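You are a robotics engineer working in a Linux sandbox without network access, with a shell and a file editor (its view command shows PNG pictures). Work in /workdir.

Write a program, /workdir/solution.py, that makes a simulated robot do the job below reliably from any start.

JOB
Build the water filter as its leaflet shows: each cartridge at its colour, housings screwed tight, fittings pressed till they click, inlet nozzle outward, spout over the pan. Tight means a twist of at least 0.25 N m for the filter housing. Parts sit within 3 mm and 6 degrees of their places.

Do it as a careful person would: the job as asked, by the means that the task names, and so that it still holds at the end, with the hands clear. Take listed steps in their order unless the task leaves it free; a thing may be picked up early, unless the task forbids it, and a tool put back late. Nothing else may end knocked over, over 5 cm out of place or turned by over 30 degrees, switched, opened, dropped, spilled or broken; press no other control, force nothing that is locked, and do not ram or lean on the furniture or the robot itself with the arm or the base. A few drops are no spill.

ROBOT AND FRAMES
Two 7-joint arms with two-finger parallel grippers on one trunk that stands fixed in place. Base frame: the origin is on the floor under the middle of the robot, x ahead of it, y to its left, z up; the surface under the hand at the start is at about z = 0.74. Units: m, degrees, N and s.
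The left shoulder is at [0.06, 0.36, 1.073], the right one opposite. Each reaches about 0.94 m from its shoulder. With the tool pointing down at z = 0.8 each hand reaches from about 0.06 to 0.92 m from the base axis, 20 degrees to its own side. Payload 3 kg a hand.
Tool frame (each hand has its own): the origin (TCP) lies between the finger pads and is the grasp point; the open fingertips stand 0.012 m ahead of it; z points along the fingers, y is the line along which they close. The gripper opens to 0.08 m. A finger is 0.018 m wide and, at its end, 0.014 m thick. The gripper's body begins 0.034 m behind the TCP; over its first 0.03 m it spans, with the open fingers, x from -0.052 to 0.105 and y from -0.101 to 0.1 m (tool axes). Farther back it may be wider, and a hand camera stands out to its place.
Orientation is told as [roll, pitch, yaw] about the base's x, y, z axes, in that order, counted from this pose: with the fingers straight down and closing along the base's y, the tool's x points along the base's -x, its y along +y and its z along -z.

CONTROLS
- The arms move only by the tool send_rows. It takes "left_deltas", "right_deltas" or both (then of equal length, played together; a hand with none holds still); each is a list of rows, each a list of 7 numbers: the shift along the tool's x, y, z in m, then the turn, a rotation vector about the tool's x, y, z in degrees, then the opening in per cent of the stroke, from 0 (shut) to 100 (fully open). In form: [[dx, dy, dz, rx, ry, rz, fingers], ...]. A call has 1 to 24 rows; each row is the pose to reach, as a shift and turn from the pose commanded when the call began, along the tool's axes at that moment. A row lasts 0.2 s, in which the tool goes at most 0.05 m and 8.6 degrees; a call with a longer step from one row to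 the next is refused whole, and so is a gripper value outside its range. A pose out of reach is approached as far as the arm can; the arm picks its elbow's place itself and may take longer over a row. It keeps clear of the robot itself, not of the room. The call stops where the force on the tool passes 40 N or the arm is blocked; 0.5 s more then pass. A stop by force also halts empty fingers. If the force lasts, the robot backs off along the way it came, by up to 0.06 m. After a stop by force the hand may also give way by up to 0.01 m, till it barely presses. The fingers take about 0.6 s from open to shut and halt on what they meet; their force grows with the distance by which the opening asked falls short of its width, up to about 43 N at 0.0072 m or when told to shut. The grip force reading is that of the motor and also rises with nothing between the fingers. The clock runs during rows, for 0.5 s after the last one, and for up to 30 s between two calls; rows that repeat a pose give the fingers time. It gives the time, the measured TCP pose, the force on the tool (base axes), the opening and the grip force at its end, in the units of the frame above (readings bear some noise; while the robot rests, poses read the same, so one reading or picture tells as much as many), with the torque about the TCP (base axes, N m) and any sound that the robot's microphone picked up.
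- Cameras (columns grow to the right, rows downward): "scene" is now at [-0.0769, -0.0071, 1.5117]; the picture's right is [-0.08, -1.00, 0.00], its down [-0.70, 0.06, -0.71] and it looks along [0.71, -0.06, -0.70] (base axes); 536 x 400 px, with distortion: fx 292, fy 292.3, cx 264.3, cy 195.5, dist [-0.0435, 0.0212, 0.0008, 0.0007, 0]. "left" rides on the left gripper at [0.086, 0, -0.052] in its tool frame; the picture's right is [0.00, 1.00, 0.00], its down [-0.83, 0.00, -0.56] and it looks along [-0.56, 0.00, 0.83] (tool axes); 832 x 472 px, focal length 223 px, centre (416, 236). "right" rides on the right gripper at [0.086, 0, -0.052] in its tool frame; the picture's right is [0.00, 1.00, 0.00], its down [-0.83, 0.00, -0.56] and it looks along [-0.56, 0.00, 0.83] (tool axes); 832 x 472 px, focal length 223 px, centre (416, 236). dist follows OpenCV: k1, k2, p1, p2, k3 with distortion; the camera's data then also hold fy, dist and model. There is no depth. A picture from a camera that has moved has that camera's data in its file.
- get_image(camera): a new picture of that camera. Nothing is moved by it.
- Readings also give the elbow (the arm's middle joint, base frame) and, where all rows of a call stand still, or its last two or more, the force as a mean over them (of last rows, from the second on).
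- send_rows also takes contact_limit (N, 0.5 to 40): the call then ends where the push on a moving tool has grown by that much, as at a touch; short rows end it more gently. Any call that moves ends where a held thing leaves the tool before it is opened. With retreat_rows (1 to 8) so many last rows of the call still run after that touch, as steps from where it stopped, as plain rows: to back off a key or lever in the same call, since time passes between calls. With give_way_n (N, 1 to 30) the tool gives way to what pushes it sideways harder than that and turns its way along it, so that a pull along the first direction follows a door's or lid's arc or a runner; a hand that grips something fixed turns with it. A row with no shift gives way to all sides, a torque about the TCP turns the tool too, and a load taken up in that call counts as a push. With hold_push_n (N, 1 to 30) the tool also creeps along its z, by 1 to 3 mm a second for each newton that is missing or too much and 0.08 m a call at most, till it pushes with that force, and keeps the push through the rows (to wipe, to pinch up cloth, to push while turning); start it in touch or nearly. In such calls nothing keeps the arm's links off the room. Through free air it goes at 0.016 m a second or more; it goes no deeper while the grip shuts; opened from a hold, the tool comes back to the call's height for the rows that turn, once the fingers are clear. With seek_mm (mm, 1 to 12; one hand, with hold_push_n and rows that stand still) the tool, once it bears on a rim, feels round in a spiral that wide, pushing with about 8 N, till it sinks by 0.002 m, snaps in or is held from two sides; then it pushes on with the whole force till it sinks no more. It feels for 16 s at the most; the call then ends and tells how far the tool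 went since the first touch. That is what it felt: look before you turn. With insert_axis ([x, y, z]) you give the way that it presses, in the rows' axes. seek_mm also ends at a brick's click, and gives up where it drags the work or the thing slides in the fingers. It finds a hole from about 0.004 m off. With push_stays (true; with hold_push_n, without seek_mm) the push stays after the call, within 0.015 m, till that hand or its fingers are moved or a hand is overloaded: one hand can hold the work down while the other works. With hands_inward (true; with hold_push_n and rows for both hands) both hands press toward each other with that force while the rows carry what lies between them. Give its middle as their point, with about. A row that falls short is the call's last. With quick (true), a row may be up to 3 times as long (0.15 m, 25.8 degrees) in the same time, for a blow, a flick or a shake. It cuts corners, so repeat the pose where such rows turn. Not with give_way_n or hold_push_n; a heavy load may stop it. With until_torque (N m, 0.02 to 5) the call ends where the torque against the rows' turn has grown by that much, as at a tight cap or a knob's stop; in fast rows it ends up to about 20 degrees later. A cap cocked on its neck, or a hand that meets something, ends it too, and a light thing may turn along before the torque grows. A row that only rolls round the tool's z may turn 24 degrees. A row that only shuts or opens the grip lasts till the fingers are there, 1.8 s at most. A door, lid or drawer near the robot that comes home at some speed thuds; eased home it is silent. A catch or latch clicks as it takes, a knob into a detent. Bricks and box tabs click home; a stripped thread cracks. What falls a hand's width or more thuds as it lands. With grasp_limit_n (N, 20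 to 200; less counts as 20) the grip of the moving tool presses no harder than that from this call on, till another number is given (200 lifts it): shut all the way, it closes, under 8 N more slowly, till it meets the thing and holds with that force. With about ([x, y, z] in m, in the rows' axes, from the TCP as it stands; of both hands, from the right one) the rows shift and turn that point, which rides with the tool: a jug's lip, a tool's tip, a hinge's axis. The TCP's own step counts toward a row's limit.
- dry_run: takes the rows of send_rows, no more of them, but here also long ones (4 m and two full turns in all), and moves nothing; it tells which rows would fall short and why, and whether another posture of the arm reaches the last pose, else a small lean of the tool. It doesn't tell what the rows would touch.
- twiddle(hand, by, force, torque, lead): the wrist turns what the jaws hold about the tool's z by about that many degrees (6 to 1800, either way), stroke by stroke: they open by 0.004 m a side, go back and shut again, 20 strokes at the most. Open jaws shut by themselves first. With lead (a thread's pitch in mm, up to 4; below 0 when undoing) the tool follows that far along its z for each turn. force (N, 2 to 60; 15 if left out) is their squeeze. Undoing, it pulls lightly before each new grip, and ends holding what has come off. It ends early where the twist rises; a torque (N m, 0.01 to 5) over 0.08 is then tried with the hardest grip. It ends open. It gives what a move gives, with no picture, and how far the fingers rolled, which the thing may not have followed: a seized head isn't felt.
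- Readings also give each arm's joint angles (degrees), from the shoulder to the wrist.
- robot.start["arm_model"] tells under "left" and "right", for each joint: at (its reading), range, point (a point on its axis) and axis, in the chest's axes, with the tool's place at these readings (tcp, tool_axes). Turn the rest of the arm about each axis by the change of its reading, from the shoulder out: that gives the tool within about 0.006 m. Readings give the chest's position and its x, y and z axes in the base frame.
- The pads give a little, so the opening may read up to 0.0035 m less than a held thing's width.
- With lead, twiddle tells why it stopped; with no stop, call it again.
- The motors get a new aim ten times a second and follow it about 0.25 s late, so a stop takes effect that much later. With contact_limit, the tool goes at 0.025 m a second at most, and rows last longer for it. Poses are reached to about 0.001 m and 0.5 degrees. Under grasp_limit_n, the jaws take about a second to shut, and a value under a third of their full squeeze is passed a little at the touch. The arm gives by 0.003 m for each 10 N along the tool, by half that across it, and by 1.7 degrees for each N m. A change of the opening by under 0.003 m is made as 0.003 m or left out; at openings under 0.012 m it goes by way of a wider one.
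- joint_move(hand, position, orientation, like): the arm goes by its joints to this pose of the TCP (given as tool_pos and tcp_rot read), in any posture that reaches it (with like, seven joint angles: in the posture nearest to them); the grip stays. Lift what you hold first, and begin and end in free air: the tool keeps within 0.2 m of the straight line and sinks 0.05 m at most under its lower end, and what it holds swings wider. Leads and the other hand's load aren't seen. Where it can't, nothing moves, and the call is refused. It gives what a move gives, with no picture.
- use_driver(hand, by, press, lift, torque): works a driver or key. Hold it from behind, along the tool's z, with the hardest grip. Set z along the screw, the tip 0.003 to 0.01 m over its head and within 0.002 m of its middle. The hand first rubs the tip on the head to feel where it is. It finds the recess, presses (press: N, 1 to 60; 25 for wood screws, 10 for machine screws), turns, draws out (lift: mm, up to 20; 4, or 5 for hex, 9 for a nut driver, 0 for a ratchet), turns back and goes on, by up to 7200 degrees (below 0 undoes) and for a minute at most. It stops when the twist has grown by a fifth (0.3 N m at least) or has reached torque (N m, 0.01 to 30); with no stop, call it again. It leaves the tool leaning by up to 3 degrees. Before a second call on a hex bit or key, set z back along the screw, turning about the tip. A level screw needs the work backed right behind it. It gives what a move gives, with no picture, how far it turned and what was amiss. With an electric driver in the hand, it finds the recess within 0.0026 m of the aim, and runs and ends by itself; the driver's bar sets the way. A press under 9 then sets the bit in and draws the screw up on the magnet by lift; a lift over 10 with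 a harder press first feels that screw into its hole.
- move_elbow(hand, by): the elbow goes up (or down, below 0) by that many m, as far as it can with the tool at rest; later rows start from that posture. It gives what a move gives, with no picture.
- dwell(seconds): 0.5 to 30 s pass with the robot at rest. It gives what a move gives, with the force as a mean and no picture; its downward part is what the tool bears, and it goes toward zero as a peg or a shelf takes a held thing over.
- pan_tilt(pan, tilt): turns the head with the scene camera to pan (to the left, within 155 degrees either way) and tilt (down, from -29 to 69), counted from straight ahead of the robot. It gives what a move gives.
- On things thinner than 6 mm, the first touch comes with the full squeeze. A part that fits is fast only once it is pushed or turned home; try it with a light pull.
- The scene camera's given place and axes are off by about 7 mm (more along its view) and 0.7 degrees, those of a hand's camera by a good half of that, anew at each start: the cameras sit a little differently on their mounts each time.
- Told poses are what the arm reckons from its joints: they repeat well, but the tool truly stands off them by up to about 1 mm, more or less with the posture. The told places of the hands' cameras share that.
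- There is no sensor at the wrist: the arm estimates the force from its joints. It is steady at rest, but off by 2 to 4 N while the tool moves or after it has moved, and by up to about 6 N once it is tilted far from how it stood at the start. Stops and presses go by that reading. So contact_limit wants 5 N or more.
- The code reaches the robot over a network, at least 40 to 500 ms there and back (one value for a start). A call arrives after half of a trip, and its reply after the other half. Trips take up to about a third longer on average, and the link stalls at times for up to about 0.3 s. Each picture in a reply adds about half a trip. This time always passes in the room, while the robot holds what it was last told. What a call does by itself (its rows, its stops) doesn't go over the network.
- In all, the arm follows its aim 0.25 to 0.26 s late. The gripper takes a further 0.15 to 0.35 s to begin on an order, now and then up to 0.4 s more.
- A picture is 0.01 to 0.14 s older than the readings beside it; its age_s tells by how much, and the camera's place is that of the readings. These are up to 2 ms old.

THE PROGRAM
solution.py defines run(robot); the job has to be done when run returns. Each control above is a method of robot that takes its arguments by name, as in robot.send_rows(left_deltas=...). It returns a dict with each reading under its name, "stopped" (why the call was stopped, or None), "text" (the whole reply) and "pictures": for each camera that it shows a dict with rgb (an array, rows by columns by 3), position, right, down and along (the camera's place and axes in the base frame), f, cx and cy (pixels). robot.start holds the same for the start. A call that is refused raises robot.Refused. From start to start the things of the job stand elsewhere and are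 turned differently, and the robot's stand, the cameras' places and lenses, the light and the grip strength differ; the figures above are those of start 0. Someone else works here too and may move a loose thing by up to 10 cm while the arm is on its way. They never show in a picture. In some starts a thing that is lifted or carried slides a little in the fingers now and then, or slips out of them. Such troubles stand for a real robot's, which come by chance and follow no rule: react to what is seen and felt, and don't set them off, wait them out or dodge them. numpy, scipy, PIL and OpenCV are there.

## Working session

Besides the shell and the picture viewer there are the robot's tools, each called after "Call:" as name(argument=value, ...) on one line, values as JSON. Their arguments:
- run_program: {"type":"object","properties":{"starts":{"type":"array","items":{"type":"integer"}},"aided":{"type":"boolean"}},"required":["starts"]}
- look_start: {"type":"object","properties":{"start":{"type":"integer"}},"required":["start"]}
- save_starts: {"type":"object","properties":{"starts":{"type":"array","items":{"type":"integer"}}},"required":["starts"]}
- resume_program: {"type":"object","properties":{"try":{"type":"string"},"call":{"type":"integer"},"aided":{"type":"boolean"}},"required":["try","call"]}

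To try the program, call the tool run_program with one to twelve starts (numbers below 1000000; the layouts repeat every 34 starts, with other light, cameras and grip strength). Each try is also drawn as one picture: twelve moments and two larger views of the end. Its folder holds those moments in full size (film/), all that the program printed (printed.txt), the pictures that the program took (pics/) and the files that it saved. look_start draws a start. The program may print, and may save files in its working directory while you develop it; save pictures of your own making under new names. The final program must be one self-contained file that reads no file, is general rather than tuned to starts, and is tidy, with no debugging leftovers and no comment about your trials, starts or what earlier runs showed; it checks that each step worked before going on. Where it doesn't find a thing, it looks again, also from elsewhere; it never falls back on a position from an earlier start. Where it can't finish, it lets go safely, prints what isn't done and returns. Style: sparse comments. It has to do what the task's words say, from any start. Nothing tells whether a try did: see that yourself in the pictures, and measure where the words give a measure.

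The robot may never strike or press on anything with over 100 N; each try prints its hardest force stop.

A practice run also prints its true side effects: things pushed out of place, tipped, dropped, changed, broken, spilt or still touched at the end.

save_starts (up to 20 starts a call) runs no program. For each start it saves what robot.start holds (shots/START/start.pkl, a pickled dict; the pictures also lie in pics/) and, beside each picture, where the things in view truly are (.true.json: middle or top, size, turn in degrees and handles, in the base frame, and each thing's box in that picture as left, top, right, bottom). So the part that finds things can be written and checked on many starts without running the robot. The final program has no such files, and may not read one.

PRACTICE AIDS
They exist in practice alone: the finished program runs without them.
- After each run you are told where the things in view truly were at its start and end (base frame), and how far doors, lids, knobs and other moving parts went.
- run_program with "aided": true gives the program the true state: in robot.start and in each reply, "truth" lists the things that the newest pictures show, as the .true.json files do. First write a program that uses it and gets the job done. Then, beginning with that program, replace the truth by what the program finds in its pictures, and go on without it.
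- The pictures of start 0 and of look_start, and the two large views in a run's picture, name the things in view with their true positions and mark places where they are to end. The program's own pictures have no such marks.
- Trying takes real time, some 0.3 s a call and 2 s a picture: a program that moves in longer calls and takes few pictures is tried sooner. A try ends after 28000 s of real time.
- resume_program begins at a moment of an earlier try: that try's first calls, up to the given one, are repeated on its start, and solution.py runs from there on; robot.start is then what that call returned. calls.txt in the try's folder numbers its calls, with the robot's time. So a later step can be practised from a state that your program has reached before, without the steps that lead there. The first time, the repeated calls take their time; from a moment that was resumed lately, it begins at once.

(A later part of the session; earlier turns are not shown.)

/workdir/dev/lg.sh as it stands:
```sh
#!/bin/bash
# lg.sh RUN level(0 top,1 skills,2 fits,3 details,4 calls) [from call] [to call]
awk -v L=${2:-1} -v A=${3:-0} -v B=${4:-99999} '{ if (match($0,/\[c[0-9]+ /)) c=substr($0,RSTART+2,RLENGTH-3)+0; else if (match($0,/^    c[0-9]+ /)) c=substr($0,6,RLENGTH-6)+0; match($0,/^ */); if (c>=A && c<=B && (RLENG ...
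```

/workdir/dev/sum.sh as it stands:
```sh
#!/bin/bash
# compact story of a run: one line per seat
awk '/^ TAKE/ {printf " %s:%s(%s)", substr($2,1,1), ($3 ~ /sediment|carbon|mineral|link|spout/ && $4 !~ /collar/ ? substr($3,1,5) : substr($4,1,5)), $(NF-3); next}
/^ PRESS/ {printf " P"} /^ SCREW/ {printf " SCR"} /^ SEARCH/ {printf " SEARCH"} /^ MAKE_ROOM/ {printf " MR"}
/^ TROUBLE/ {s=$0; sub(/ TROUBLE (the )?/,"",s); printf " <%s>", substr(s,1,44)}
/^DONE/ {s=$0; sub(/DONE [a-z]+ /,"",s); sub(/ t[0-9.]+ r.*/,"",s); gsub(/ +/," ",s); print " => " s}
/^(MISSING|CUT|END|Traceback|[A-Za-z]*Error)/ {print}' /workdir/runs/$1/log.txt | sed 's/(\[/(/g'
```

Call:
run_program(starts=[0,1,2,3,5,8])

```text
start 0: the program ran to its end; ended at 2228 s after 1240 calls; force stops 0; side effects: none; picture: runs/022_start0/film.png
truly, at the start (base frame, m): sealing ring middle [0.633, 0.235, 0.76], turned -90.0 degrees; sediment cartridge middle [0.695, 0.223, 0.796], turned -84.0 degrees; sealing ring middle [0.633, 0.145, 0.76], turned -90.0 degrees; carbon cartridge middle [0.694, 0.144, 0.796], turned 2.0 degrees; sealing ring middle [0.728, -0.47, 0.76], turned -90.0 degrees; mineral cartridge middle [0.685, 0.294, 0.796], turned -90.0 degrees; inlet sieve middle [0.677, -0.45, 0.762], turned -178.0 degrees; drip pan middle [0.604, -0.427, 0.758], turned 17.0 degrees; drip grid middle [0.53, -0.245, 0.752], turned -112.0 degrees; spout collar middle [0.813, -0.435, 0.762], turned -90.0 degrees; filter housing middle [0.767, 0.296, 0.776], turned 18.0 degrees; filter housing middle [0.85, 0.171, 0.775], turned 0.0 degrees; filter housing middle [0.815, 0.084, 0.809], turned -90.0 degrees; link tube middle [0.846, -0.185, 0.756], turned -69.0 degrees;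 link tube middle [0.864, -0.242, 0.752], turned 165.0 degrees; inlet elbow middle [0.861, -0.385, 0.762], turned 30.0 degrees
truly, at the end (base frame, m): sediment cartridge middle [0.72, 0.02, 0.838], turned -108.0 degrees; carbon cartridge middle [0.719, -0.065, 0.838], turned -8.0 degrees; mineral cartridge middle [0.719, -0.15, 0.838], turned -123.0 degrees; drip pan middle [0.64, -0.239, 0.788], turned 90.0 degrees; drip grid middle [0.64, -0.239, 0.795], turned -90.0 degrees; spout collar middle [0.723, -0.239, 0.783], turned -1.0 degrees; filter housing middle [0.719, -0.065, 0.843], turned 36.0 degrees; filter housing middle [0.719, -0.15, 0.843], turned -11.0 degrees; filter housing middle [0.72, 0.02, 0.843], turned 82.0 degrees; link tube middle [0.63, -0.012, 0.798], turned 90.0 degrees; link tube middle [0.629, -0.078, 0.798], turned 90.0 degrees; inlet elbow middle [0.629, 0.054, 0.799], turned -88.0 degrees; flush stopper middle [0.629, -0.128, 0.795], turned -146.0 degrees; tap knob middle [0.629, -0.17, 0.811], turned 77.0 degrees; filter spout middle [0.683, -0.24, 0.86], turned -90.0 degrees

start 1: the program ran to its end; ended at 1417 s after 869 calls; force stops 0; side effects: none; picture: runs/022_start1/film.png
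truly, at the start (base frame, m): sealing ring middle [0.583, 0.335, 0.76], turned -90.0 degrees; sediment cartridge middle [0.668, 0.32, 0.796], turned -172.0 degrees; sealing ring middle [0.583, 0.245, 0.76], turned -90.0 degrees; carbon cartridge middle [0.668, 0.224, 0.796], turned -90.0 degrees; sealing ring middle [0.678, -0.37, 0.76], turned -90.0 degrees; mineral cartridge middle [0.727, 0.38, 0.796], turned 10.0 degrees; inlet sieve middle [0.803, -0.33, 0.762], turned -160.0 degrees; drip pan middle [0.593, -0.25, 0.758], turned -90.0 degrees; drip grid middle [0.431, -0.213, 0.752], turned -154.0 degrees; spout collar middle [0.763, -0.335, 0.762], turned -90.0 degrees; filter housing middle [0.811, 0.35, 0.774], turned -103.0 degrees; filter housing middle [0.807, 0.269, 0.776], turned 0.0 degrees; filter housing middle [0.852, 0.126, 0.767], turned 0.0 degrees; link tube middle [0.826, -0.121, 0.751], turned -111.0 degrees; link tube middle [0.804, 0.025, 0.756], turned -94.0 degrees; inlet elbow middle [0.699, -0.279, 0.76], turned -115.0 degrees
truly, at the end (base frame, m): sealing ring middle [0.665, 0.118, 0.795], turned -118.0 degrees; sediment cartridge middle [0.668, 0.32, 0.796], turned -172.0 degrees; sealing ring middle [0.659, 0.116, 0.789], turned -40.0 degrees; carbon cartridge middle [0.668, 0.224, 0.796], turned -90.0 degrees; sealing ring middle [0.659, 0.121, 0.798], turned -33.0 degrees; mineral cartridge middle [0.727, 0.38, 0.796], turned 10.0 degrees; drip pan middle [0.588, -0.14, 0.788], turned -90.0 degrees; drip grid middle [0.431, -0.213, 0.752], turned -154.0 degrees; spout collar middle [0.673, -0.139, 0.783], turned -70.0 degrees; filter housing middle [0.811, 0.35, 0.774], turned -103.0 degrees; filter housing middle [0.807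, 0.269, 0.776], turned 0.0 degrees; filter housing middle [0.852, 0.126, 0.767], turned 0.0 degrees; link tube middle [0.578, 0.022, 0.798], turned -90.0 degrees; link tube middle [0.578, 0.088, 0.798], turned 90.0 degrees; inlet elbow middle [0.578, 0.155, 0.799], turned -89.0 degrees; flush stopper middle [0.578, -0.028, 0.795], turned 120.0 degrees
cut short

start 2: the program ran to its end; ended at 1235 s after 725 calls; force stops 0; side effects: none; picture: runs/022_start2/film.png
truly, at the start (base frame, m): sealing ring middle [0.583, 0.335, 0.76], turned -90.0 degrees; sediment cartridge middle [0.702, 0.284, 0.796], turned -152.0 degrees; sealing ring middle [0.583, 0.245, 0.76], turned -90.0 degrees; carbon cartridge middle [0.699, 0.22, 0.796], turned 44.0 degrees; sealing ring middle [0.678, -0.37, 0.76], turned -90.0 degrees; mineral cartridge middle [0.668, 0.36, 0.796], turned -90.0 degrees; inlet sieve middle [0.802, -0.405, 0.762], turned -179.0 degrees; drip pan middle [0.577, -0.283, 0.758], turned 116.0 degrees; drip grid middle [0.556, -0.374, 0.761], turned 26.0 degrees; spout collar middle [0.763, -0.335, 0.762], turned -90.0 degrees; filter housing middle [0.783, 0.371, 0.775], turned 0.0 degrees; filter housing middle [0.765, 0.272, 0.809], turned -90.0 degrees; filter housing middle [0.79, 0.166, 0.775], turned 0.0 degrees; link tube middle [0.811, 0.024, 0.753], turned -166.0 degrees; link tube middle [0.837, 0.07, 0.747], turned -159.0 degrees; inlet elbow middle [0.716, -0.282, 0.76], turned -17.0 degrees
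truly, at the end (base frame, m): sealing ring middle [0.583, 0.335, 0.76], turned -90.0 degrees; sediment cartridge middle [0.702, 0.284, 0.796], turned -152.0 degrees; sealing ring middle [0.583, 0.243, 0.76], turned -94.0 degrees; carbon cartridge middle [0.699, 0.22, 0.796], turned 44.0 degrees; sealing ring middle [0.678, -0.37, 0.76], turned -90.0 degrees; mineral cartridge middle [0.668, 0.36, 0.796], turned -90.0 degrees; drip pan middle [0.588, -0.141, 0.788], turned 90.0 degrees; drip grid middle [0.556, -0.374, 0.761], turned 26.0 degrees; spout collar middle [0.673, -0.141, 0.783], turned -130.0 degrees; filter housing middle [0.783, 0.371, 0.775], turned 0.0 degrees; filter housing middle [0.765, 0.272, 0.809], turned -90.0 degrees; filter housing middle [0.397, 0.296, 0.8], turned 2.0 degrees; link tube middle [0.578, 0.021, 0.798], turned 90.0 degrees; link tube middle [0.578, 0.087, 0.798], turned 90.0 degrees; inlet elbow middle [0.578, 0.154, 0.799], turned -89.0 degrees; flush stopper middle [0.578, -0.029, 0.795], turned -90.0 degrees
cut short

start 3: the program ran to its end; ended at 2227 s after 1143 calls; force stops 0; side effects: none; picture: runs/022_start3/film.png
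truly, at the start (base frame, m): sealing ring middle [0.583, 0.335, 0.76], turned -90.0 degrees; sediment cartridge middle [0.678, 0.279, 0.796], turned 88.0 degrees; sealing ring middle [0.583, 0.245, 0.76], turned -90.0 degrees; carbon cartridge middle [0.668, 0.224, 0.796], turned -90.0 degrees; sealing ring middle [0.678, -0.37, 0.76], turned -90.0 degrees; mineral cartridge middle [0.668, 0.36, 0.796], turned -90.0 degrees; inlet sieve middle [0.735, -0.272, 0.762], turned -149.0 degrees; drip pan middle [0.437, -0.148, 0.749], turned 105.0 degrees; drip grid middle [0.531, -0.348, 0.757], turned 180.0 degrees; spout collar middle [0.763, -0.335, 0.762], turned -90.0 degrees; filter housing middle [0.734, 0.38, 0.775], turned 90.0 degrees; filter housing middle [0.759, 0.255, 0.776], turned 0.0 degrees; filter housing middle [0.765, 0.184, 0.809], turned -90.0 degrees; link tube middle [0.833, 0.034, 0.747], turned -103.0 degrees; link tube middle [0.747, 0.003, 0.756], turned 103.0 degrees; inlet elbow middle [0.819, -0.393, 0.754], turned -7.0 degrees
truly, at the end (base frame, m): sediment cartridge middle [0.669, 0.12, 0.838], turned 65.0 degrees; sealing ring middle [0.669, 0.12, 0.781], turned -88.0 degrees; carbon cartridge middle [0.669, 0.035, 0.838], turned -92.0 degrees; mineral cartridge middle [0.669, -0.05, 0.838], turned -135.0 degrees; drip pan middle [0.589, -0.138, 0.788], turned 90.0 degrees; drip grid middle [0.59, -0.139, 0.795], turned -90.0 degrees; spout collar middle [0.673, -0.139, 0.783], turned -57.0 degrees; filter housing middle [0.669, -0.05, 0.843], turned 26.0 degrees; filter housing middle [0.669, 0.035, 0.843], turned 27.0 degrees; filter housing middle [0.669, 0.12, 0.843], turned 79.0 degrees; link tube middle [0.579, 0.022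, 0.798], turned 90.0 degrees; link tube middle [0.579, 0.088, 0.798], turned 90.0 degrees; inlet elbow middle [0.579, 0.154, 0.799], turned -90.0 degrees; flush stopper middle [0.579, -0.028, 0.795], turned -123.0 degrees; tap knob middle [0.579, -0.07, 0.811], turned -137.0 degrees; filter spout middle [0.369, -0.11, 0.748], turned -35.0 degrees
cut short

start 5: the program ran to its end; ended at 2248 s after 1177 calls; force stops 0; side effects: none; picture: runs/022_start5/film.png
truly, at the start (base frame, m): sealing ring middle [0.583, 0.285, 0.76], turned -90.0 degrees; sediment cartridge middle [0.668, 0.242, 0.796], turned -90.0 degrees; sealing ring middle [0.583, 0.195, 0.76], turned -90.0 degrees; carbon cartridge middle [0.653, 0.191, 0.796], turned -144.0 degrees; sealing ring middle [0.678, -0.42, 0.76], turned -90.0 degrees; mineral cartridge middle [0.668, 0.31, 0.796], turned -90.0 degrees; inlet sieve middle [0.82, -0.412, 0.753], turned 40.0 degrees; drip pan middle [0.565, -0.298, 0.758], turned -169.0 degrees; drip grid middle [0.478, -0.386, 0.752], turned -160.0 degrees; spout collar middle [0.763, -0.385, 0.762], turned -90.0 degrees; filter housing middle [0.838, 0.343, 0.767], turned 13.0 degrees; filter housing middle [0.769, 0.234, 0.775], turned 0.0 degrees; filter housing middle [0.798, 0.149, 0.775], turned 0.0 degrees; link tube middle [0.82, 0.073, 0.752], turned 176.0 degrees; link tube middle [0.819, -0.048, 0.752], turned -58.0 degrees; inlet elbow middle [0.779, -0.457, 0.76], turned -13.0 degrees
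truly, at the end (base frame, m): sediment cartridge middle [0.669, 0.07, 0.838], turned -115.0 degrees; sealing ring middle [0.669, 0.069, 0.781], turned -120.0 degrees; carbon cartridge middle [0.668, -0.015, 0.838], turned -170.0 degrees; sealing ring middle [0.668, -0.015, 0.781], turned -32.0 degrees; mineral cartridge middle [0.668, -0.1, 0.838], turned -120.0 degrees; drip pan middle [0.589, -0.189, 0.788], turned -90.0 degrees; drip grid middle [0.59, -0.189, 0.795], turned -90.0 degrees; spout collar middle [0.672, -0.19, 0.783], turned -124.0 degrees; filter housing middle [0.668, -0.1, 0.843], turned 103.0 degrees; filter housing middle [0.669, -0.015, 0.843], turned -3.0 degrees; filter housing middle [0.669, 0.07, 0.843], turned -136.0 degrees; link tube middle [0.579, -0.029, 0.798], turned 90.0 degrees; link tube middle [0.579, 0.037, 0.798], turned 89.0 degrees; inlet elbow middle [0.579, 0.104, 0.799], turned -90.0 degrees; flush stopper middle [0.578, -0.079, 0.795], turned -137.0 degrees; tap knob middle [0.579, -0.121, 0.811], turned -29.0 degrees

start 8: the program ran to its end; ended at 1660 s after 919 calls; force stops 0; side effects: none; picture: runs/022_start8/film.png
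truly, at the start (base frame, m): sealing ring middle [0.583, 0.285, 0.76], turned -90.0 degrees; sediment cartridge middle [0.652, 0.242, 0.796], turned -165.0 degrees; sealing ring middle [0.583, 0.195, 0.76], turned -90.0 degrees; carbon cartridge middle [0.668, 0.174, 0.796], turned -90.0 degrees; sealing ring middle [0.678, -0.42, 0.76], turned -90.0 degrees; mineral cartridge middle [0.659, 0.329, 0.796], turned 134.0 degrees; inlet sieve middle [0.628, -0.454, 0.762], turned -22.0 degrees; drip pan middle [0.519, -0.331, 0.755], turned -127.0 degrees; drip grid middle [0.537, -0.416, 0.757], turned -6.0 degrees; spout collar middle [0.763, -0.385, 0.762], turned -90.0 degrees; filter housing middle [0.788, 0.31, 0.775], turned 0.0 degrees; filter housing middle [0.765, 0.222, 0.809], turned -90.0 degrees; filter housing middle [0.765, 0.134, 0.809], turned -90.0 degrees; link tube middle [0.838, -0.241, 0.747], turned 79.0 degrees; link tube middle [0.741, 0.042, 0.756], turned 54.0 degrees; inlet elbow middle [0.652, -0.333, 0.76], turned -1.0 degrees
truly, at the end (base frame, m): sealing ring middle [0.668, 0.071, 0.781], turned -118.0 degrees; sediment cartridge middle [0.652, 0.242, 0.796], turned -165.0 degrees; sealing ring middle [0.666, -0.011, 0.796], turned -86.0 degrees; carbon cartridge middle [0.668, 0.174, 0.796], turned -90.0 degrees; sealing ring middle [0.659, -0.005, 0.789], turned -65.0 degrees; mineral cartridge middle [0.659, 0.329, 0.796], turned 134.0 degrees; drip pan middle [0.588, -0.189, 0.788], turned -90.0 degrees; drip grid middle [0.537, -0.416, 0.757], turned -6.0 degrees; spout collar middle [0.673, -0.19, 0.783], turned 116.0 degrees; filter housing middle [0.788, 0.31, 0.776], turned 0.0 degrees; filter housing middle [0.765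, 0.222, 0.809], turned -90.0 degrees; filter housing middle [0.765, 0.134, 0.809], turned -90.0 degrees; link tube middle [0.578, -0.029, 0.798], turned -90.0 degrees; link tube middle [0.578, 0.037, 0.798], turned 90.0 degrees; inlet elbow middle [0.578, 0.104, 0.799], turned -90.0 degrees; flush stopper middle [0.578, -0.079, 0.795], turned -125.0 degrees
cut short
```

```bash
cd /workdir; sed -n '61,72p' /tmp/top.log; for s in 0 1 2 3 5 8; do echo "#### $s"; dev/sum.sh 022_start$s | cut -c1-420; done
```

```text
03:49:48
%Cpu(s):  4.4 us,  6.7 sy,  0.0 ni, 75.6 id,  0.0 wa,  0.0 hi,  2.2 si, 11.1 st 
MiB Mem :   3987.2 total,   1796.9 free,   1786.2 used,    638.1 buff/cache     
    1 root      10 -10   73948  20216  10020 S   4.9   0.5   0:46.22 process_a+
 6387 agent     20   0  683784 294652  60440 R   4.9   7.2   2:16.71 python3.13
    2 root      20   0       0      0      0 S   0.0   0.0   0:00.00 kthreadd
    3 root      20   0       0      0      0 S   0.0   0.0   0:00.00 pool_work+
    4 root       0 -20       0      0      0 I   0.0   0.0   0:00.00 kworker/R+
    5 root       0 -20       0      0      0 I   0.0   0.0   0:00.00 kworker/R+
    6 root       0 -20       0      0      0 I   0.0   0.0   0:00.00 kworker/R+
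    7 root       0 -20       0      0      0 I   0.0   0.0   0:00.00 kworker/R+
    8 root       0 -20       0      0      0 I   0.0   0.0   0:00.00 kworker/R+
#### 0
MISSING [] [c40 t53.7 r205 u67]
 f:link(c40) d:link(c68) => tube off [0. 0. 0.] turn 0.0 [c99
 f:link(c99) <link tube isn't to be seen in the fingers> s:link(c138) d:link(c173) => tube off [0. 0. 0.] turn 0.0 [c200
 d:sieve(c200) => sieve off [ 0.7 -0.2 -0.2] turn 5.2 [c244
 f:stopp(c244) d:stopp(c277) => stopper off [0. 0. 0.] turn 0.0 [c317
 f:valve(c317) <there is no room for the fingers> f:valve(c332) d:valve(c366) => valve off [0. 0. 0.] turn 0.0 [c401
 f:elbow(c401) MR <inlet elbow can't be got at> SEARCH f:elbow(c449) s:elbow(c481) d:elbow(c513) => elbow off [0. 0. 0.] turn 0.0 [c545
 d:colla(c545) <arm was stopped on its way: stopped in row 9> d:colla(c582) => collar off [-0.2 0.4 0.9] turn 1.8 [c620
 d:knob(c620) => knob off [0. 0. 0.] turn 0.0 [c652
 d:pan(c652) => pan off [0. 0.8 1.1] turn 2.0 [c687
 d:ring(c687) <fingers have missed the sealing ring> d:ring(c703) P => ring off [ 0.1 -0.2 1.6] turn 1.3 [c756
 d:ring(c756) => ring off [0.7 0.2 2.6] turn 1.0 [c793
 s:ring(c793) d:ring(c826) P => ring off [1.4 0. 2.4] turn 0.5 [c876
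 d:grid(c876) => grid off [0.3 0. 2.7] turn 0.3 [c912
 d:sedim(c912) => cartridge off [ 0.2 -0.6 0.2] turn 0.0 [c946
 d:carbo(c946) => cartridge off [ 0.3 -0.1 0.1] turn 0.4 [c982
 d:miner(c982) => cartridge off [-0. -0. 0.9] turn 0.7 [c1026
 d:housi(c1026) SCR => housing off [-0.4 -0. 0.1] turn 0.6 [c1076
 d:housi(c1076) SCR => housing off [-0.9 -0.2 0.5] turn 0.8 [c1128
 d:housi(c1128) SCR => housing off [-0.2 -0.6 0.8] turn 0.8 [c1181
 d:spout(c1181) <spout lies otherwise than it seemed> d:spout(c1199) => off [0. 0. 0.] turn 0.0 [c1236
END [c1240 t2227.8 r1680 u403]
#### 1
MISSING [] [c40 t54.7 r168 u50]
 d:link(c40) => tube off [0. 0. 0.] turn 0.0 [c72
 s:link(c72) d:link(c107) => tube off [0. 0. 0.] turn 0.0 [c134
 d:sieve(c134) => sieve off [ 0.1 -0.4 -0.8] turn 1.4 [c173
 f:stopp(c173) <part slipped out of the fingers> SEARCH s:stopp(c208) <part slipped out of the fingers> SEARCH d:stopp(c247) => stopper off [0. 0. 0.] turn 0.0 [c273
 MR f:spout(c273) f:valve(c308) d:valve(c339) => valve off [0. 0. 0.] turn 0.0 [c372
 s:elbow(c372) <part slipped out of the fingers> SEARCH d:elbow(c477) <part slipped out of the fingers> SEARCH f:elbow(c506) d:elbow(c536) => elbow off [0. 0. 0.] turn 0.0 [c569
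 d:colla(c569) <part slipped out of the fingers> SEARCH d:colla(c598) => collar off [ 0.4 -0.3 0.5] turn 1.2 [c632
 d:knob(c632) => knob off [0. 0. 0.] turn 0.0 [c661
 d:pan(c661) => pan off [-0.5 1.2 0. ] turn 0.5 [c696
 d:ring(c696) <fingers have missed the sealing ring> d:ring(c715) <part slipped out of the fingers> d:ring(c734) <fingers have missed the sealing ring> d:ring(c749) P P MR <sealing ring can't be got at> d:ring(c812) <part slipped out of the fingers> SEARCH d:ring(c854) <fingers have met something>CUT SHORT
END [c869 t1416.7 r1105 u309]
#### 2
MISSING [] [c40 t57.5 r208 u68]
 MR s:housi(c40) f:link(c73) <link tube isn't to be seen in the fingers> d:link(c109) => tube off [0. 0. 0.] turn 0.0 [c141
 MR <link tube can't be got at> SEARCH MR <link tube can't be got at> SEARCH MR <link tube can't be got at> SEARCH MR <link tube can't be got at> SEARCH f:link(c185) <link tube isn't to be seen in the fingers> s:link(c220) d:link(c255) => tube off [0. 0. 0.] turn 0.0 [c284
 d:sieve(c284) => sieve off [-1.2 1.1 -0.2] turn 10.4 [c320
 f:stopp(c320) d:stopp(c355) <flush stopper isn't where it was> SEARCH d:stopp(c378) => stopper off [0. 0. 0.] turn 0.0 [c410
 d:valve(c410) => valve off [0. 0. 0.] turn 0.0 [c447
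 s:elbow(c447) d:elbow(c481) => elbow off [0. 0. 0.] turn 0.0 [c512
 d:colla(c512) <spout collar doesn't go in> d:colla(c585) d:colla(c619) <spout collar lies otherwise than it seemed> => collar off [-0. 0.1 0.5] turn 0.0 [c636
 d:knob(c636) => knob off [0. 0. 0.] turn 0.0 [c663
 d:pan(c663) => pan off [-0. 0.8 1.1] turn 1.9 [c695
 d:ring(c695) <fingers have met something> d:ring(c710) <fingers have missed the sealing ring>CUT SHORT
END [c725 t1235.0 r973 u251]
#### 3
MISSING [] [c40 t58.0 r192 u60]
 d:link(c40) => tube off [0. 0. 0.] turn 0.0 [c74
 s:link(c74) d:link(c109) => tube off [0. 0. 0.] turn 0.0 [c139
 d:sieve(c139) => sieve off [-1.6 1.3 0.7] turn 10.6 [c176
 MR f:spout(c176) <spout isn't where it was> SEARCH f:stopp(c203) d:stopp(c235) => stopper off [0. 0. 0.] turn 0.0 [c268
 f:valve(c268) d:valve(c302) <arm was stopped on its way: stopped in row 3> P => valve off [0. 0. 0.] turn 0.0 [c348
 f:elbow(c348) s:elbow(c382) d:elbow(c415) => elbow off [0. 0. 0.] turn 0.0 [c446
 d:colla(c446) <spout collar lies otherwise than it seemed> d:colla(c463) => collar off [-0.8 0.6 0.9] turn 3.0 [c504
 d:knob(c504) => knob off [0. 0. 0.] turn 0.0 [c532
 d:pan(c532) => pan off [-0.5 -1.6 1.8] turn 1.4 [c579
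 d:ring(c579) <fingers have met something> d:ring(c594) <fingers have missed the sealing ring> d:ring(c611) <fingers have missed the sealing ring> d:ring(c628) => ring off [-0.3 0.1 2.2] turn 1.0 [c663
 d:ring(c663) P => ring off [ 0.6 -0.1 1.7] turn 1.4 [c717
 d:ring(c717) P => ring off [-0.2 -0.6 2. ] turn 3.8 [c770
 d:grid(c770) => grid off [0.5 0. 2.6] turn 0.5 [c805
 d:sedim(c805) => cartridge off [-0.8 0.8 1.3] turn 0.3 [c845
 d:carbo(c845) => cartridge off [ 0.2 -0.2 1.4] turn 0.4 [c879
 d:miner(c879) => cartridge off [-0.2 -0. 1.6] turn 0.7 [c923
 d:housi(c923) SCR => housing off [-0.5 0.5 0.4] turn 0.9 [c971
 d:housi(c971) SCR => housing off [-0.3 -0.7 0.6] turn 0.6 [c1019
 d:housi(c1019) SCR => housing off [-0.1 0.3 0.4] turn 0.6 [c1073
 s:spout(c1073) <spout doesn't go in> d:spout(c1141) <there is no free way> d:spout(c1142) <there is no free way> d:spout(c1143) <place is out of reach> d:spout(c1143) <place is out of reach>CUT SHORT
END [c1143 t2227.1 r1631 u405]
#### 5
MISSING [] [c71 t129.9 r225 u67]
 f:link(c71) d:link(c104) => tube off [0. 0. 0.] turn 0.0 [c137
 f:link(c137) <link tube isn't to be seen in the fingers> s:link(c172) <link tube isn't where it was> SEARCH s:link(c191) d:link(c226) => tube off [0. 0. 0.] turn 0.0 [c256
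 d:sieve(c256) => sieve off [-0.3 -0.3 -0.6] turn 2.1 [c288
 f:stopp(c288) <part slipped out of the fingers> SEARCH d:stopp(c323) => stopper off [0. 0. 0.] turn 0.0 [c356
 f:valve(c356) d:valve(c389) => valve off [0. 0. 0.] turn 0.0 [c422
 f:elbow(c422) s:elbow(c455) <part slipped out of the fingers> SEARCH d:elbow(c488) => elbow off [0. 0. 0.] turn 0.0 [c522
 d:colla(c522) => collar off [-1.3 0.1 0.8] turn 1.6 [c564
 d:knob(c564) => knob off [0. 0. 0.] turn 0.0 [c595
 d:pan(c595) => pan off [0.8 1. 0.3] turn 0.5 [c631
 d:ring(c631) => ring off [ 0. -0.4 2. ] turn 1.4 [c667
 d:ring(c667) => ring off [ 0.5 -0.6 2.3] turn 1.0 [c702
 d:ring(c702) <fingers have met something> d:ring(c718) <fingers have missed the sealing ring> d:ring(c733) => ring off [ 0.2 -0.6 2.1] turn 0.6 [c772
 f:grid(c772) <drip grid lies otherwise than it seemed> d:grid(c792) <part slipped out of the fingers> SEARCH d:grid(c825) => grid off [0.4 0.9 2.7] turn 0.4 [c864
 d:sedim(c864) => cartridge off [0.4 0.8 1.3] turn 0.5 [c900
 d:carbo(c900) => cartridge off [-0.8 0. 1.3] turn 0.5 [c939
 d:miner(c939) => cartridge off [-0.7 -0.1 1.2] turn 0.1 [c981
 d:housi(c981) SCR => housing off [-0.5 -0.2 0.3] turn 0.5 [c1032
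 d:housi(c1032) SCR => housing off [-0.5 -0.8 0.5] turn 0.7 [c1083
 d:housi(c1083) SCR => housing off [-0.5 -0.4 0.9] turn 0.8 [c1138
 d:spout(c1138) => off [0. 0. 0.] turn 0.0 [c1174
END [c1177 t2247.5 r1561 u329]
#### 8
MISSING [] [c40 t60.8 r183 u56]
 f:link(c40) <fingers have missed the link tube> f:link(c58) <there is no room for the fingers> f:link(c69) d:link(c103) => tube off [0. 0. 0.] turn 0.0 [c137
 MR f:spout(c137) f:link(c174) <link tube isn't where it was> SEARCH f:link(c196) s:link(c229) d:link(c263) => tube off [0. 0. 0.] turn 0.0 [c291
 d:sieve(c291) => sieve off [ 0. -0.6 -0.5] turn 1.7 [c338
 s:stopp(c338) d:stopp(c373) => stopper off [0. 0. 0.] turn 0.0 [c404
 f:valve(c404) d:valve(c435) P => valve off [0. 0. 0.] turn 0.0 [c487
 s:elbow(c487) d:elbow(c519) => elbow off [0. 0. 0.] turn 0.0 [c548
 f:colla(c548) d:colla(c581) => collar off [-0.1 0.3 0.9] turn 1.1 [c615
 d:knob(c615) => knob off [0. 0. 0.] turn 0.0 [c642
 d:pan(c642) => pan off [0. 1.5 0.3] turn 1.7 [c677
 d:ring(c677) P => ring off [0.9 0. 2.2] turn 3.3 [c728
 d:ring(c728) <part slipped out of the fingers> d:ring(c751) <part slipped out of the fingers> SEARCH P P d:ring(c828) <fingers have met something> d:ring(c844) <fingers have met something> d:ring(c858) <fingers have met something> d:ring(c874) <fingers have met something> d:ring(c888) <fingers have met something> d:ring(c904) <arm was stopped on its way: stopped in row 6>CUT SHORT
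END [c919 t1659.5 r1178 u288]
```

```bash
cd /workdir; W=190 dev/lg.sh 022_start3 4 579 645 | grep -v "joint\|dwell\|audit\|plan " | cut -c1-175
```

```text
== drip pan (-40.0 -135.0 788.7) [c579 t1001.0 r761 u169]
DONE drip pan off [-0.5 -1.6  1.8] turn 1.4 [c579 t1001.0 r761 u169]
== sealing ring (40.0 125.0 781.5) [c579 t1001.0 r761 u169]
 TAKE direct sealing ring 6.8 l w7+16 lean 0 tcp (-16.7 -16.7 13.0) [c579 t1001.0 r773 u176]
    c580 1011.9 r send_  p=(-99.2 -60.9 930.5) F=[1.0, 1.0, -1.0] gap=80.0 
    c583 1017.3 l send_  p=(-327.3 366.2 1150.4) F=[0.0, -0.0, -1.0] gap=22.9 
    c587 1024.2 l send_  p=(-61.5 232.6 813.7) F=[0.0, 1.0, -2.0] gap=22.9 
  LOCATE v[88, 89] sealing ring (-44.8 249.6 760.0) -> (-46.1 251.2 762.6) tilt 1 turn 1.3 q 0.67 e 0.57 f 0.76 s 2.7 lead 1.00
    c590 1027.0 l send_  p=(-62.8 234.1 815.6) F=[1.0, 2.0, -2.0] gap=22.9 
    c591 1028.1 l send_  p=(-62.5 234.3 779.5) F=[-1.0, 4.0, 0.0] gap=22.9 
    c592 1031.5 l send_ {'contact_limit': 5} p=(-62.6 234.4 772.9) F=[-1.0, 1.0, -1.0] gap=22.9 ! ['stopped in row 13 (left hand): touch']
   lower 5 N -> -3.0 clicks 3 xy [-0.1 -0.1]
 TROUBLE the fingers have met something
 RECOVER sealing ring [c592 t1031.5 r783 u177]
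    c593 1032.8 l send_ {'contact_limit': 9} p=(-62.5 234.4 780.8) F=[1.0, 2.0, 0.0] gap=22.9 
    c594 1035.2 l send_  p=(-63.0 234.1 930.0) F=[0.0, 0.0, -2.0] gap=22.9 
== sealing ring (40.0 125.0 781.5) [c594 t1035.2 r784 u177]
 TAKE direct sealing ring 5.7 l w7+16 lean 1 tcp (-16.7 16.7 12.0) [c594 t1035.2 r793 u185]
    c595 1044.2 l send_  p=(-63.0 234.0 930.0) F=[0.0, 0.0, -2.0] gap=22.9 
    c596 1045.2 l send_  p=(-62.8 234.4 939.6) F=[1.0, 0.0, -2.0] gap=22.9 
    c601 1053.2 l send_  p=(-62.1 267.6 815.5) F=[1.0, 2.0, -2.0] gap=22.9 
  LOCATE v[90, 91] sealing ring (-46.1 251.2 762.6) -> (-44.3 251.7 762.7) tilt 2 turn 2.4 q 0.66 e 0.56 f 0.68 s 2.6 lead 1.00
    c604 1056.0 l send_  p=(-61.0 268.6 815.3) F=[0.0, 2.0, -3.0] gap=22.9 
    c605 1056.9 l send_  p=(-61.1 268.6 808.2) F=[-2.0, 1.0, -2.0] gap=22.9 
    c606 1059.6 l send_ {'contact_limit': 9} p=(-61.4 267.9 779.3) F=[1.0, 0.0, -0.0] gap=22.9 
    c607 1062.5 l send_ {'contact_limit': 5} p=(-61.4 267.8 773.3) F=[0.0, 1.0, 2.0] gap=22.9 ! ['stopped in row 11 (left hand): touch']
   lower 5 N -> -1.7 clicks 3 xy [-0.3 -0.3]
    c608 1063.9 l send_  p=(-61.4 267.8 773.3) F=[0.0, 1.0, 1.0] gap=0.0 
    c609 1065.3 l send_  p=(-61.4 267.8 773.3) F=[0.0, 1.0, 1.0] gap=22.9 
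 TROUBLE the fingers have missed the sealing ring
 RECOVER sealing ring [c609 t1065.3 r803 u186]
    c610 1068.2 l send_ {'contact_limit': 9} p=(-61.4 268.3 804.7) F=[1.0, 3.0, -1.0] gap=22.9 
    c611 1070.3 l send_  p=(-62.4 268.3 929.5) F=[2.0, 1.0, -3.0] gap=22.9 
== sealing ring (40.0 125.0 781.5) [c611 t1070.3 r804 u186]
 TAKE direct sealing ring 5.7 l w7+16 lean 2 tcp (-11.8 20.4 12.0) [c611 t1070.3 r816 u195]
    c612 1080.3 l send_  p=(-61.8 268.0 929.6) F=[1.0, 1.0, -2.0] gap=22.9 
    c613 1081.3 l send_  p=(-61.7 268.1 940.0) F=[1.0, 4.0, -3.0] gap=22.9 
    c619 1091.8 l send_  p=(-56.5 271.7 815.3) F=[1.0, 2.0, -0.0] gap=22.9 
  LOCATE v[92, 93] sealing ring (-44.3 251.7 762.7) -> (-46.6 251.6 762.1) tilt 1 turn 1.0 q 0.67 e 0.57 f 0.68 s 2.6 lead 1.00
    c622 1094.5 l send_  p=(-58.7 272.2 814.3) F=[1.0, 3.0, 0.0] gap=22.9 
    c623 1095.8 l send_  p=(-58.1 272.1 778.8) F=[-1.0, -0.0, 0.0] gap=22.9 
    c624 1098.6 l send_ {'contact_limit': 5} p=(-58.0 271.9 773.6) F=[-1.0, 1.0, -0.0] gap=22.9 ! ['stopped in row 10 (left hand): touch']
   lower 5 N -> -0.7 clicks 3 xy [ 0.4 -0. ]
    c625 1099.9 l send_  p=(-58.2 271.9 774.8) F=[1.0, 0.0, 4.0] gap=0.0 
    c626 1101.2 l send_  p=(-58.2 271.7 773.6) F=[0.0, 0.0, -0.0] gap=22.9 
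 TROUBLE the fingers have missed the sealing ring
 RECOVER sealing ring [c626 t1101.2 r827 u195]
    c627 1102.6 l send_ {'contact_limit': 9} p=(-58.5 271.8 781.0) F=[2.0, 2.0, -1.0] gap=22.9 
    c628 1104.9 l send_  p=(-59.1 271.4 929.8) F=[-1.0, 2.0, -1.0] gap=22.9 
== sealing ring (40.0 125.0 781.5) [c628 t1104.9 r828 u195]
 TAKE direct sealing ring 5.8 l w7+16 lean 1 tcp (-22.8 -6.1 12.0) [c628 t1104.9 r837 u204]
    c629 1114.6 l send_  p=(-59.2 271.4 929.6) F=[-1.0, 1.0, -1.0] gap=22.9 
    c630 1115.6 l send_  p=(-60.3 270.7 939.5) F=[-1.0, 2.0, -2.0] gap=22.9 
    c635 1123.8 l send_  p=(-69.4 245.4 813.6) F=[1.0, 4.0, -0.0] gap=22.9 
  LOCATE v[94, 95] sealing ring (-46.6 251.6 762.1) -> (-45.9 251.3 762.7) tilt 2 turn 1.6 q 0.69 e 0.59 f 0.73 s 2.6 lead 1.00
    c638 1126.6 l send_  p=(-68.6 245.3 815.2) F=[1.0, 4.0, -2.0] gap=22.9 
    c639 1127.6 l send_  p=(-68.6 245.4 804.8) F=[1.0, 1.0, -0.0] gap=22.9 
    c640 1130.1 l send_ {'contact_limit': 9} p=(-68.4 244.8 779.0) F=[-1.0, 2.0, 0.0] gap=22.9 
    c641 1133.5 l send_ {'contact_limit': 5} p=(-68.5 244.9 772.9) F=[0.0, 0.0, 1.0] gap=22.9 ! ['stopped in row 13 (left hand): touch']
   lower 5 N -> -1.9 clicks 3 xy [0.  0.1]
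    c642 1134.8 l send_  p=(-68.5 244.9 773.0) F=[0.0, 1.0, 0.0] gap=5.2 
    c643 1136.5 l send_ {'contact_limit': 10} p=(-68.3 245.0 781.0) F=[-0.0, 2.0, -0.0] gap=5.2 
    c644 1138.9 l send_ {'contact_limit': 9} p=(-68.5 245.3 802.0) F=[1.0, 0.0, -2.0] gap=5.2 
    c645 1139.8 l send_  p=(-68.6 244.9 812.6) F=[2.0, 2.0, -2.0] gap=5.2 
```

```bash
cd /workdir && for s in 0 1 2 3 5 8; do echo "## $s"; grep -A32 "TAKE [a-z]* sealing" runs/022_start$s/log.txt | grep "TAKE.*sealing\|LOCATE.*sealing\|lower 5\|TROUBLE\|INHAND" | sed 's/sealing ring//; s/\[c\([0-9]*\) .*/c\1/; s/lead.*//; s/clicks [0-9]*//; s/ TAKE direct/T/; s/LOCATE//; s/ the fingers have//' | tr -s ' ' | tr '\n' '|' | sed 's/|T /\nT /g' | cut -c1-260; echo; done
```

```text
## 0
T 6.8 r w7+16 lean 0 tcp (-16.7 16.7 13.0) c687| v[103, 104] (49.8 -364.5 760.0) -> (48.0 -366.0 762.4) tilt 1 turn 0.7 q 0.68 e 0.58 f 0.74 s 2.7 | lower 5 N -> -2.1 xy [ 0.2 -0.3]| TROUBLE missed the 
T 5.7 r w7+16 lean 1 tcp (-22.8 6.1 12.0) c703| v[105, 106] (48.0 -366.0 762.4) -> (48.1 -367.0 762.0) tilt 0 turn 0.7 q 0.66 e 0.56 f 0.71 s 2.6 | lower 5 N -> -0.6 xy [ 0. -0.2]| INHAND v107 (-0.3 -23.6 11.2) d [ 1.6 -0.6 -1.2] r [0.6 0.9 0. ] #15 q 0.55 e 0
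T 6.8 r w7+16 lean 0 tcp (-11.8 -20.4 13.0) c756| v[114, 115] (-45.3 249.4 760.0) -> (-44.1 249.3 762.5) tilt 1 turn 0.6 q 0.67 e 0.57 f 0.80 s 2.7 | lower 5 N -> -2.2 xy [0.4 0.4]| INHAND v116 (0.4 -23.6 10.8) d [0. 0. 0.] r [0. 0. 0.] #0 q 0.33 e 0.23 f 0.49
T 5.8 r w7+16 lean 0 tcp (-16.7 -16.7 12.0) c826| v[125, 126] (-161.0 118.5 742.0) -> (-160.4 117.5 742.9) tilt 3 turn 3.0 q 0.70 e 0.60 f 0.74 s 2.7 | lower 5 N -> -1.5 xy [ 0.1 -0.1]| INHAND v127 (-0.7 -23.6 10.2) d [ 2. -1. -3.2] r [3.5 1.1 4.4] #16 q 0.54 

## 1
T 6.8 l w7+16 lean 0 tcp (16.7 16.7 13.0) c696| v[119, 120] (-45.3 339.5 760.0) -> (-44.2 338.5 760.0) tilt 0 turn 0.0 q 0.67 e 0.57 f 0.66 s 2.6 | lower 5 N -> -0.6 xy [-0.4 0.1]| TROUBLE missed the 
T 6.8 l w7+16 lean 0 tcp (-16.7 -16.7 13.0) c715| v[121, 122] (-45.0 249.5 760.0) -> (-44.1 248.7 760.0) tilt 0 turn 0.0 q 0.66 e 0.56 f 0.69 s 2.6 | lower 5 N -> -0.7 xy [-0.2 0.2]| INHAND v123 (-0.3 23.6 12.3) d [ 2.5 0.6 -0.7] r [-2. -3.6 1.8] #16 q 0.49 e 
T 6.8 l w7+16 lean 0 tcp (6.1 22.8 13.0) c734| v[124, 125] (-44.2 338.5 760.0) -> (-42.0 338.9 760.0) tilt 0 turn 0.0 q 0.67 e 0.57 f 0.52 s 2.6 | lower 5 N -> -0.4 xy [-0. -0.2]| TROUBLE missed the 
T 6.8 l w7+16 lean 0 tcp (6.1 -22.8 13.0) c749| v[126, 127] (-42.0 338.9 760.0) -> (-47.3 337.5 762.0) tilt 0 turn 0.0 q 0.61 e 0.51 f 0.65 s 2.8 | lower 5 N -> -2.7 xy [ 0.1 -0.3]| INHAND v128 (0.4 23.6 10.6) d [ 0.6 0.7 -0.6] r [-0.3 0.1 0. ] #0 q 0.53 e 0.4
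T 6.9 r w7+16 lean 0 tcp (-16.7 16.7 13.0) c812| v[138, 139] (50.1 -365.0 760.0) -> (49.3 -366.0 760.0) tilt 0 turn 0.0 q 0.68 e 0.58 f 0.71 s 2.7 | lower 5 N -> 0.4 xy [ 0.1 -0.1]| INHAND v140 (-0.1 -23.6 13.4) d [ 1.1 -0.7 -2.9] r [0.8 0.3 0.1] #16 q 0.56 e 
T 6.8 l w7+6 lean 16 tcp (19.4 -13.5 12.0) c854| v[145, 146] (32.3 125.1 795.9) -> (34.2 125.8 799.0) tilt 24 turn 7.7 q 0.54 e 0.44 f 0.92 s 2.6 | lower 5 N -> -4.8 xy [-0.3 -0.2]| TROUBLE met something|

## 2
T 6.8 l w7+16 lean 0 tcp (-16.7 -16.7 13.0) c695| v[110, 111] (-45.5 249.5 760.0) -> (-45.6 250.8 762.5) tilt 1 turn 1.2 q 0.64 e 0.54 f 0.72 s 2.6 | lower 5 N -> -2.8 xy [0.1 0.2]| TROUBLE met something
T 5.7 l w7+16 lean 1 tcp (-22.8 -6.1 12.0) c710| v[112, 113] (-45.6 250.8 762.5) -> (-45.0 251.5 762.7) tilt 2 turn 0.5 q 0.66 e 0.56 f 0.69 s 2.6 | lower 5 N -> -1.8 xy [ 0.7 -0.3]| TROUBLE missed the |

## 3
T 6.8 l w7+16 lean 0 tcp (-16.7 -16.7 13.0) c579| v[88, 89] (-44.8 249.6 760.0) -> (-46.1 251.2 762.6) tilt 1 turn 1.3 q 0.67 e 0.57 f 0.76 s 2.7 | lower 5 N -> -3.0 xy [-0.1 -0.1]| TROUBLE met something
T 5.7 l w7+16 lean 1 tcp (-16.7 16.7 12.0) c594| v[90, 91] (-46.1 251.2 762.6) -> (-44.3 251.7 762.7) tilt 2 turn 2.4 q 0.66 e 0.56 f 0.68 s 2.6 | lower 5 N -> -1.7 xy [-0.3 -0.3]| TROUBLE missed the 
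T 5.7 l w7+16 lean 2 tcp (-11.8 20.4 12.0) c611| v[92, 93] (-44.3 251.7 762.7) -> (-46.6 251.6 762.1) tilt 1 turn 1.0 q 0.67 e 0.57 f 0.68 s 2.6 | lower 5 N -> -0.7 xy [ 0.4 -0. ]| TROUBLE missed the 
T 5.8 l w7+16 lean 1 tcp (-22.8 -6.1 12.0) c628| v[94, 95] (-46.6 251.6 762.1) -> (-45.9 251.3 762.7) tilt 2 turn 1.6 q 0.69 e 0.59 f 0.73 s 2.6 | lower 5 N -> -1.9 xy [0. 0.1]| INHAND v96 (0.2 23.6 10.5) d [0.8 0.5 0.1] r [-0.1 -0.7 0. ] #0 q 0.47 e 0.43 f 0.
T 6.8 r w7+16 lean 0 tcp (-16.7 16.7 13.0) c663| v[100, 101] (50.0 -364.9 760.0) -> (47.2 -367.6 761.7) tilt 5 turn 5.4 q 0.67 e 0.57 f 0.71 s 2.7 | lower 5 N -> -1.1 xy [0.3 0.4]| INHAND v102 (-0.6 -23.6 11.7) d [ 0.7 -1. -0.8] r [ 1.5 4.1 -3.6] #16 q 0.54 e 
T 6.9 l w7+16 lean 0 tcp (-11.8 -20.4 13.0) c717| v[109, 110] (-45.1 339.5 760.0) -> (-47.2 340.8 762.7) tilt 2 turn 1.6 q 0.68 e 0.58 f 0.75 s 2.7 | lower 5 N -> -2.8 xy [0.3 0.2]| INHAND v111 (0.5 23.6 10.2) d [0.9 0.3 0.5] r [-0.1 -0.3 0. ] #0 q 0.48 e 0.41

## 5
T 6.8 l w7+16 lean 0 tcp (-11.8 -20.4 13.0) c631| v[103, 104] (-45.0 249.5 760.0) -> (-45.7 249.4 760.0) tilt 0 turn 0.0 q 0.67 e 0.57 f 0.78 s 2.7 | lower 5 N -> -0.2 xy [0.3 0.2]| INHAND v105 (0.1 23.6 12.7) d [ 0.1 0.6 -1.1] r [-0. 0.2 0. ] #0 q 0.58 e 0.48
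T 6.8 r w7+16 lean 0 tcp (-16.7 16.7 13.0) c667| v[109, 110] (50.2 -364.8 760.0) -> (50.0 -365.9 762.4) tilt 1 turn 0.7 q 0.67 e 0.57 f 0.67 s 2.7 | lower 5 N -> -2.3 xy [ 0.7 -0.3]| INHAND v111 (0.4 -23.6 10.9) d [ 0.8 -0.5 -0.4] r [ 0.3 -0.9 -0. ] #0 q 0.51 
T 6.9 l w7+16 lean 0 tcp (-16.7 -16.7 13.0) c702| v[115, 116] (-45.0 339.3 760.0) -> (-47.0 340.1 762.8) tilt 2 turn 1.6 q 0.69 e 0.59 f 0.77 s 2.7 | lower 5 N -> -2.9 xy [-0.2 -0.1]| TROUBLE met something
T 5.8 l w7+16 lean 2 tcp (6.1 22.8 12.0) c718| v[117, 118] (-47.0 340.1 762.8) -> (-47.0 340.1 762.7) tilt 2 turn 0.9 q 0.71 e 0.61 f 0.76 s 2.6 | lower 5 N -> -1.9 xy [0.3 0.4]| TROUBLE missed the 
T 5.8 l w7+16 lean 2 tcp (-11.8 20.4 12.0) c733| v[119, 120] (-47.0 340.1 762.7) -> (-45.5 338.6 760.0) tilt 0 turn 1.8 q 0.64 e 0.54 f 0.70 s 2.6 | lower 5 N -> 0.1 xy [-0.1 0.3]| INHAND v121 (-0.3 23.6 12.9) d [ 0.6 0.1 -0.1] r [-0.5 -0.9 -0. ] #0 q 0.45 e 0

## 8
T 6.8 l w7+16 lean 0 tcp (-11.8 -20.4 13.0) c677| v[105, 106] (-45.3 340.1 760.0) -> (-46.3 341.1 762.5) tilt 1 turn 0.9 q 0.64 e 0.54 f 0.80 s 2.7 | lower 5 N -> -2.3 xy [ 0. -0.2]| INHAND v107 (0.2 23.6 10.9) d [ 0.7 0.4 -0.1] r [-0.2 -0.9 0. ] #0 q 0.57 e 0
T 6.8 r w7+16 lean 0 tcp (-16.7 16.7 13.0) c728| v[114, 115] (50.1 -365.0 760.0) -> (49.9 -365.6 762.3) tilt 0 turn 0.4 q 0.66 e 0.56 f 0.75 s 2.7 | lower 5 N -> -2.1 xy [ 0.5 -0.1]| INHAND v116 (0.3 -23.6 10.8) d [ 0.8 -0.5 -0.6] r [ 0.5 -0.6 -0. ] #0 q 0.54 
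T 6.8 l w7+16 lean 0 tcp (-16.7 16.7 13.0) c751| v[117, 118] (-44.9 249.6 760.0) -> (-44.4 251.1 762.7) tilt 2 turn 1.7 q 0.66 e 0.56 f 0.74 s 2.7 | lower 5 N -> -2.5 xy [-0. -0.1]| INHAND v119 (0.4 23.6 10.7) d [ 0.3 -0. 2.6] r [-0. -0.9 0. ] #5 q 0.43 e 0.35
T 6.8 r w7+6 lean 1 tcp (11.8 -20.4 -11.0) c828| v[130, 131] (38.1 43.5 797.7) -> (35.7 43.9 799.3) tilt 179 turn 0.9 q 0.72 e 0.62 f 0.90 s 2.6 | lower 5 N -> -6.1 xy [0. 0.2]| TROUBLE met something
T 6.0 r w7+6 lean 1 tcp (-0.0 -23.6 -11.0) c844| v[132, 133] (35.7 43.9 799.3) -> (35.7 42.6 799.7) tilt 179 turn 0.8 q 0.72 e 0.62 f 0.86 s 2.6 | lower 5 N -> -6.5 xy [-0.4 0.5]| TROUBLE met something
T 6.3 l w7+6 lean 1 tcp (-0.0 -23.6 -11.0) c858| v[134, 135] (35.7 42.6 799.7) -> (38.8 45.3 799.5) tilt 177 turn 1.6 q 0.63 e 0.53 f 0.80 s 2.6 | lower 5 N -> -6.4 xy [ 0. -0.1]| TROUBLE met something
T 6.2 l w7+6 lean 3 tcp (16.7 -16.7 -11.0) c874| v[136, 137] (38.8 45.3 799.5) -> (40.3 44.7 799.1) tilt 177 turn 3.3 q 0.69 e 0.59 f 0.68 s 2.6 | lower 5 N -> -4.8 xy [0.1 0.2]| TROUBLE met something
T 6.3 l w7+6 lean 3 tcp (20.4 -11.8 -11.0) c888| v[138, 139] (40.3 44.7 799.1) -> (36.2 44.7 799.2) tilt 179 turn 3.0 q 0.68 e 0.58 f 0.83 s 2.6 | lower 5 N -> -5.1 xy [0. 0.1]| TROUBLE met something
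T 6.5 r w7+6 lean 1 tcp (-11.8 -20.4 -11.0) c904| v[140, 141] (36.2 44.7 799.2) -> (37.2 42.3 799.4) tilt 177 turn 1.6 q 0.67 e 0.57 f 0.93 s 2.6 | TROUBLE the arm was stopped on its way: stopped in row 6 (right hand): the force on the tool changed by as much 
```

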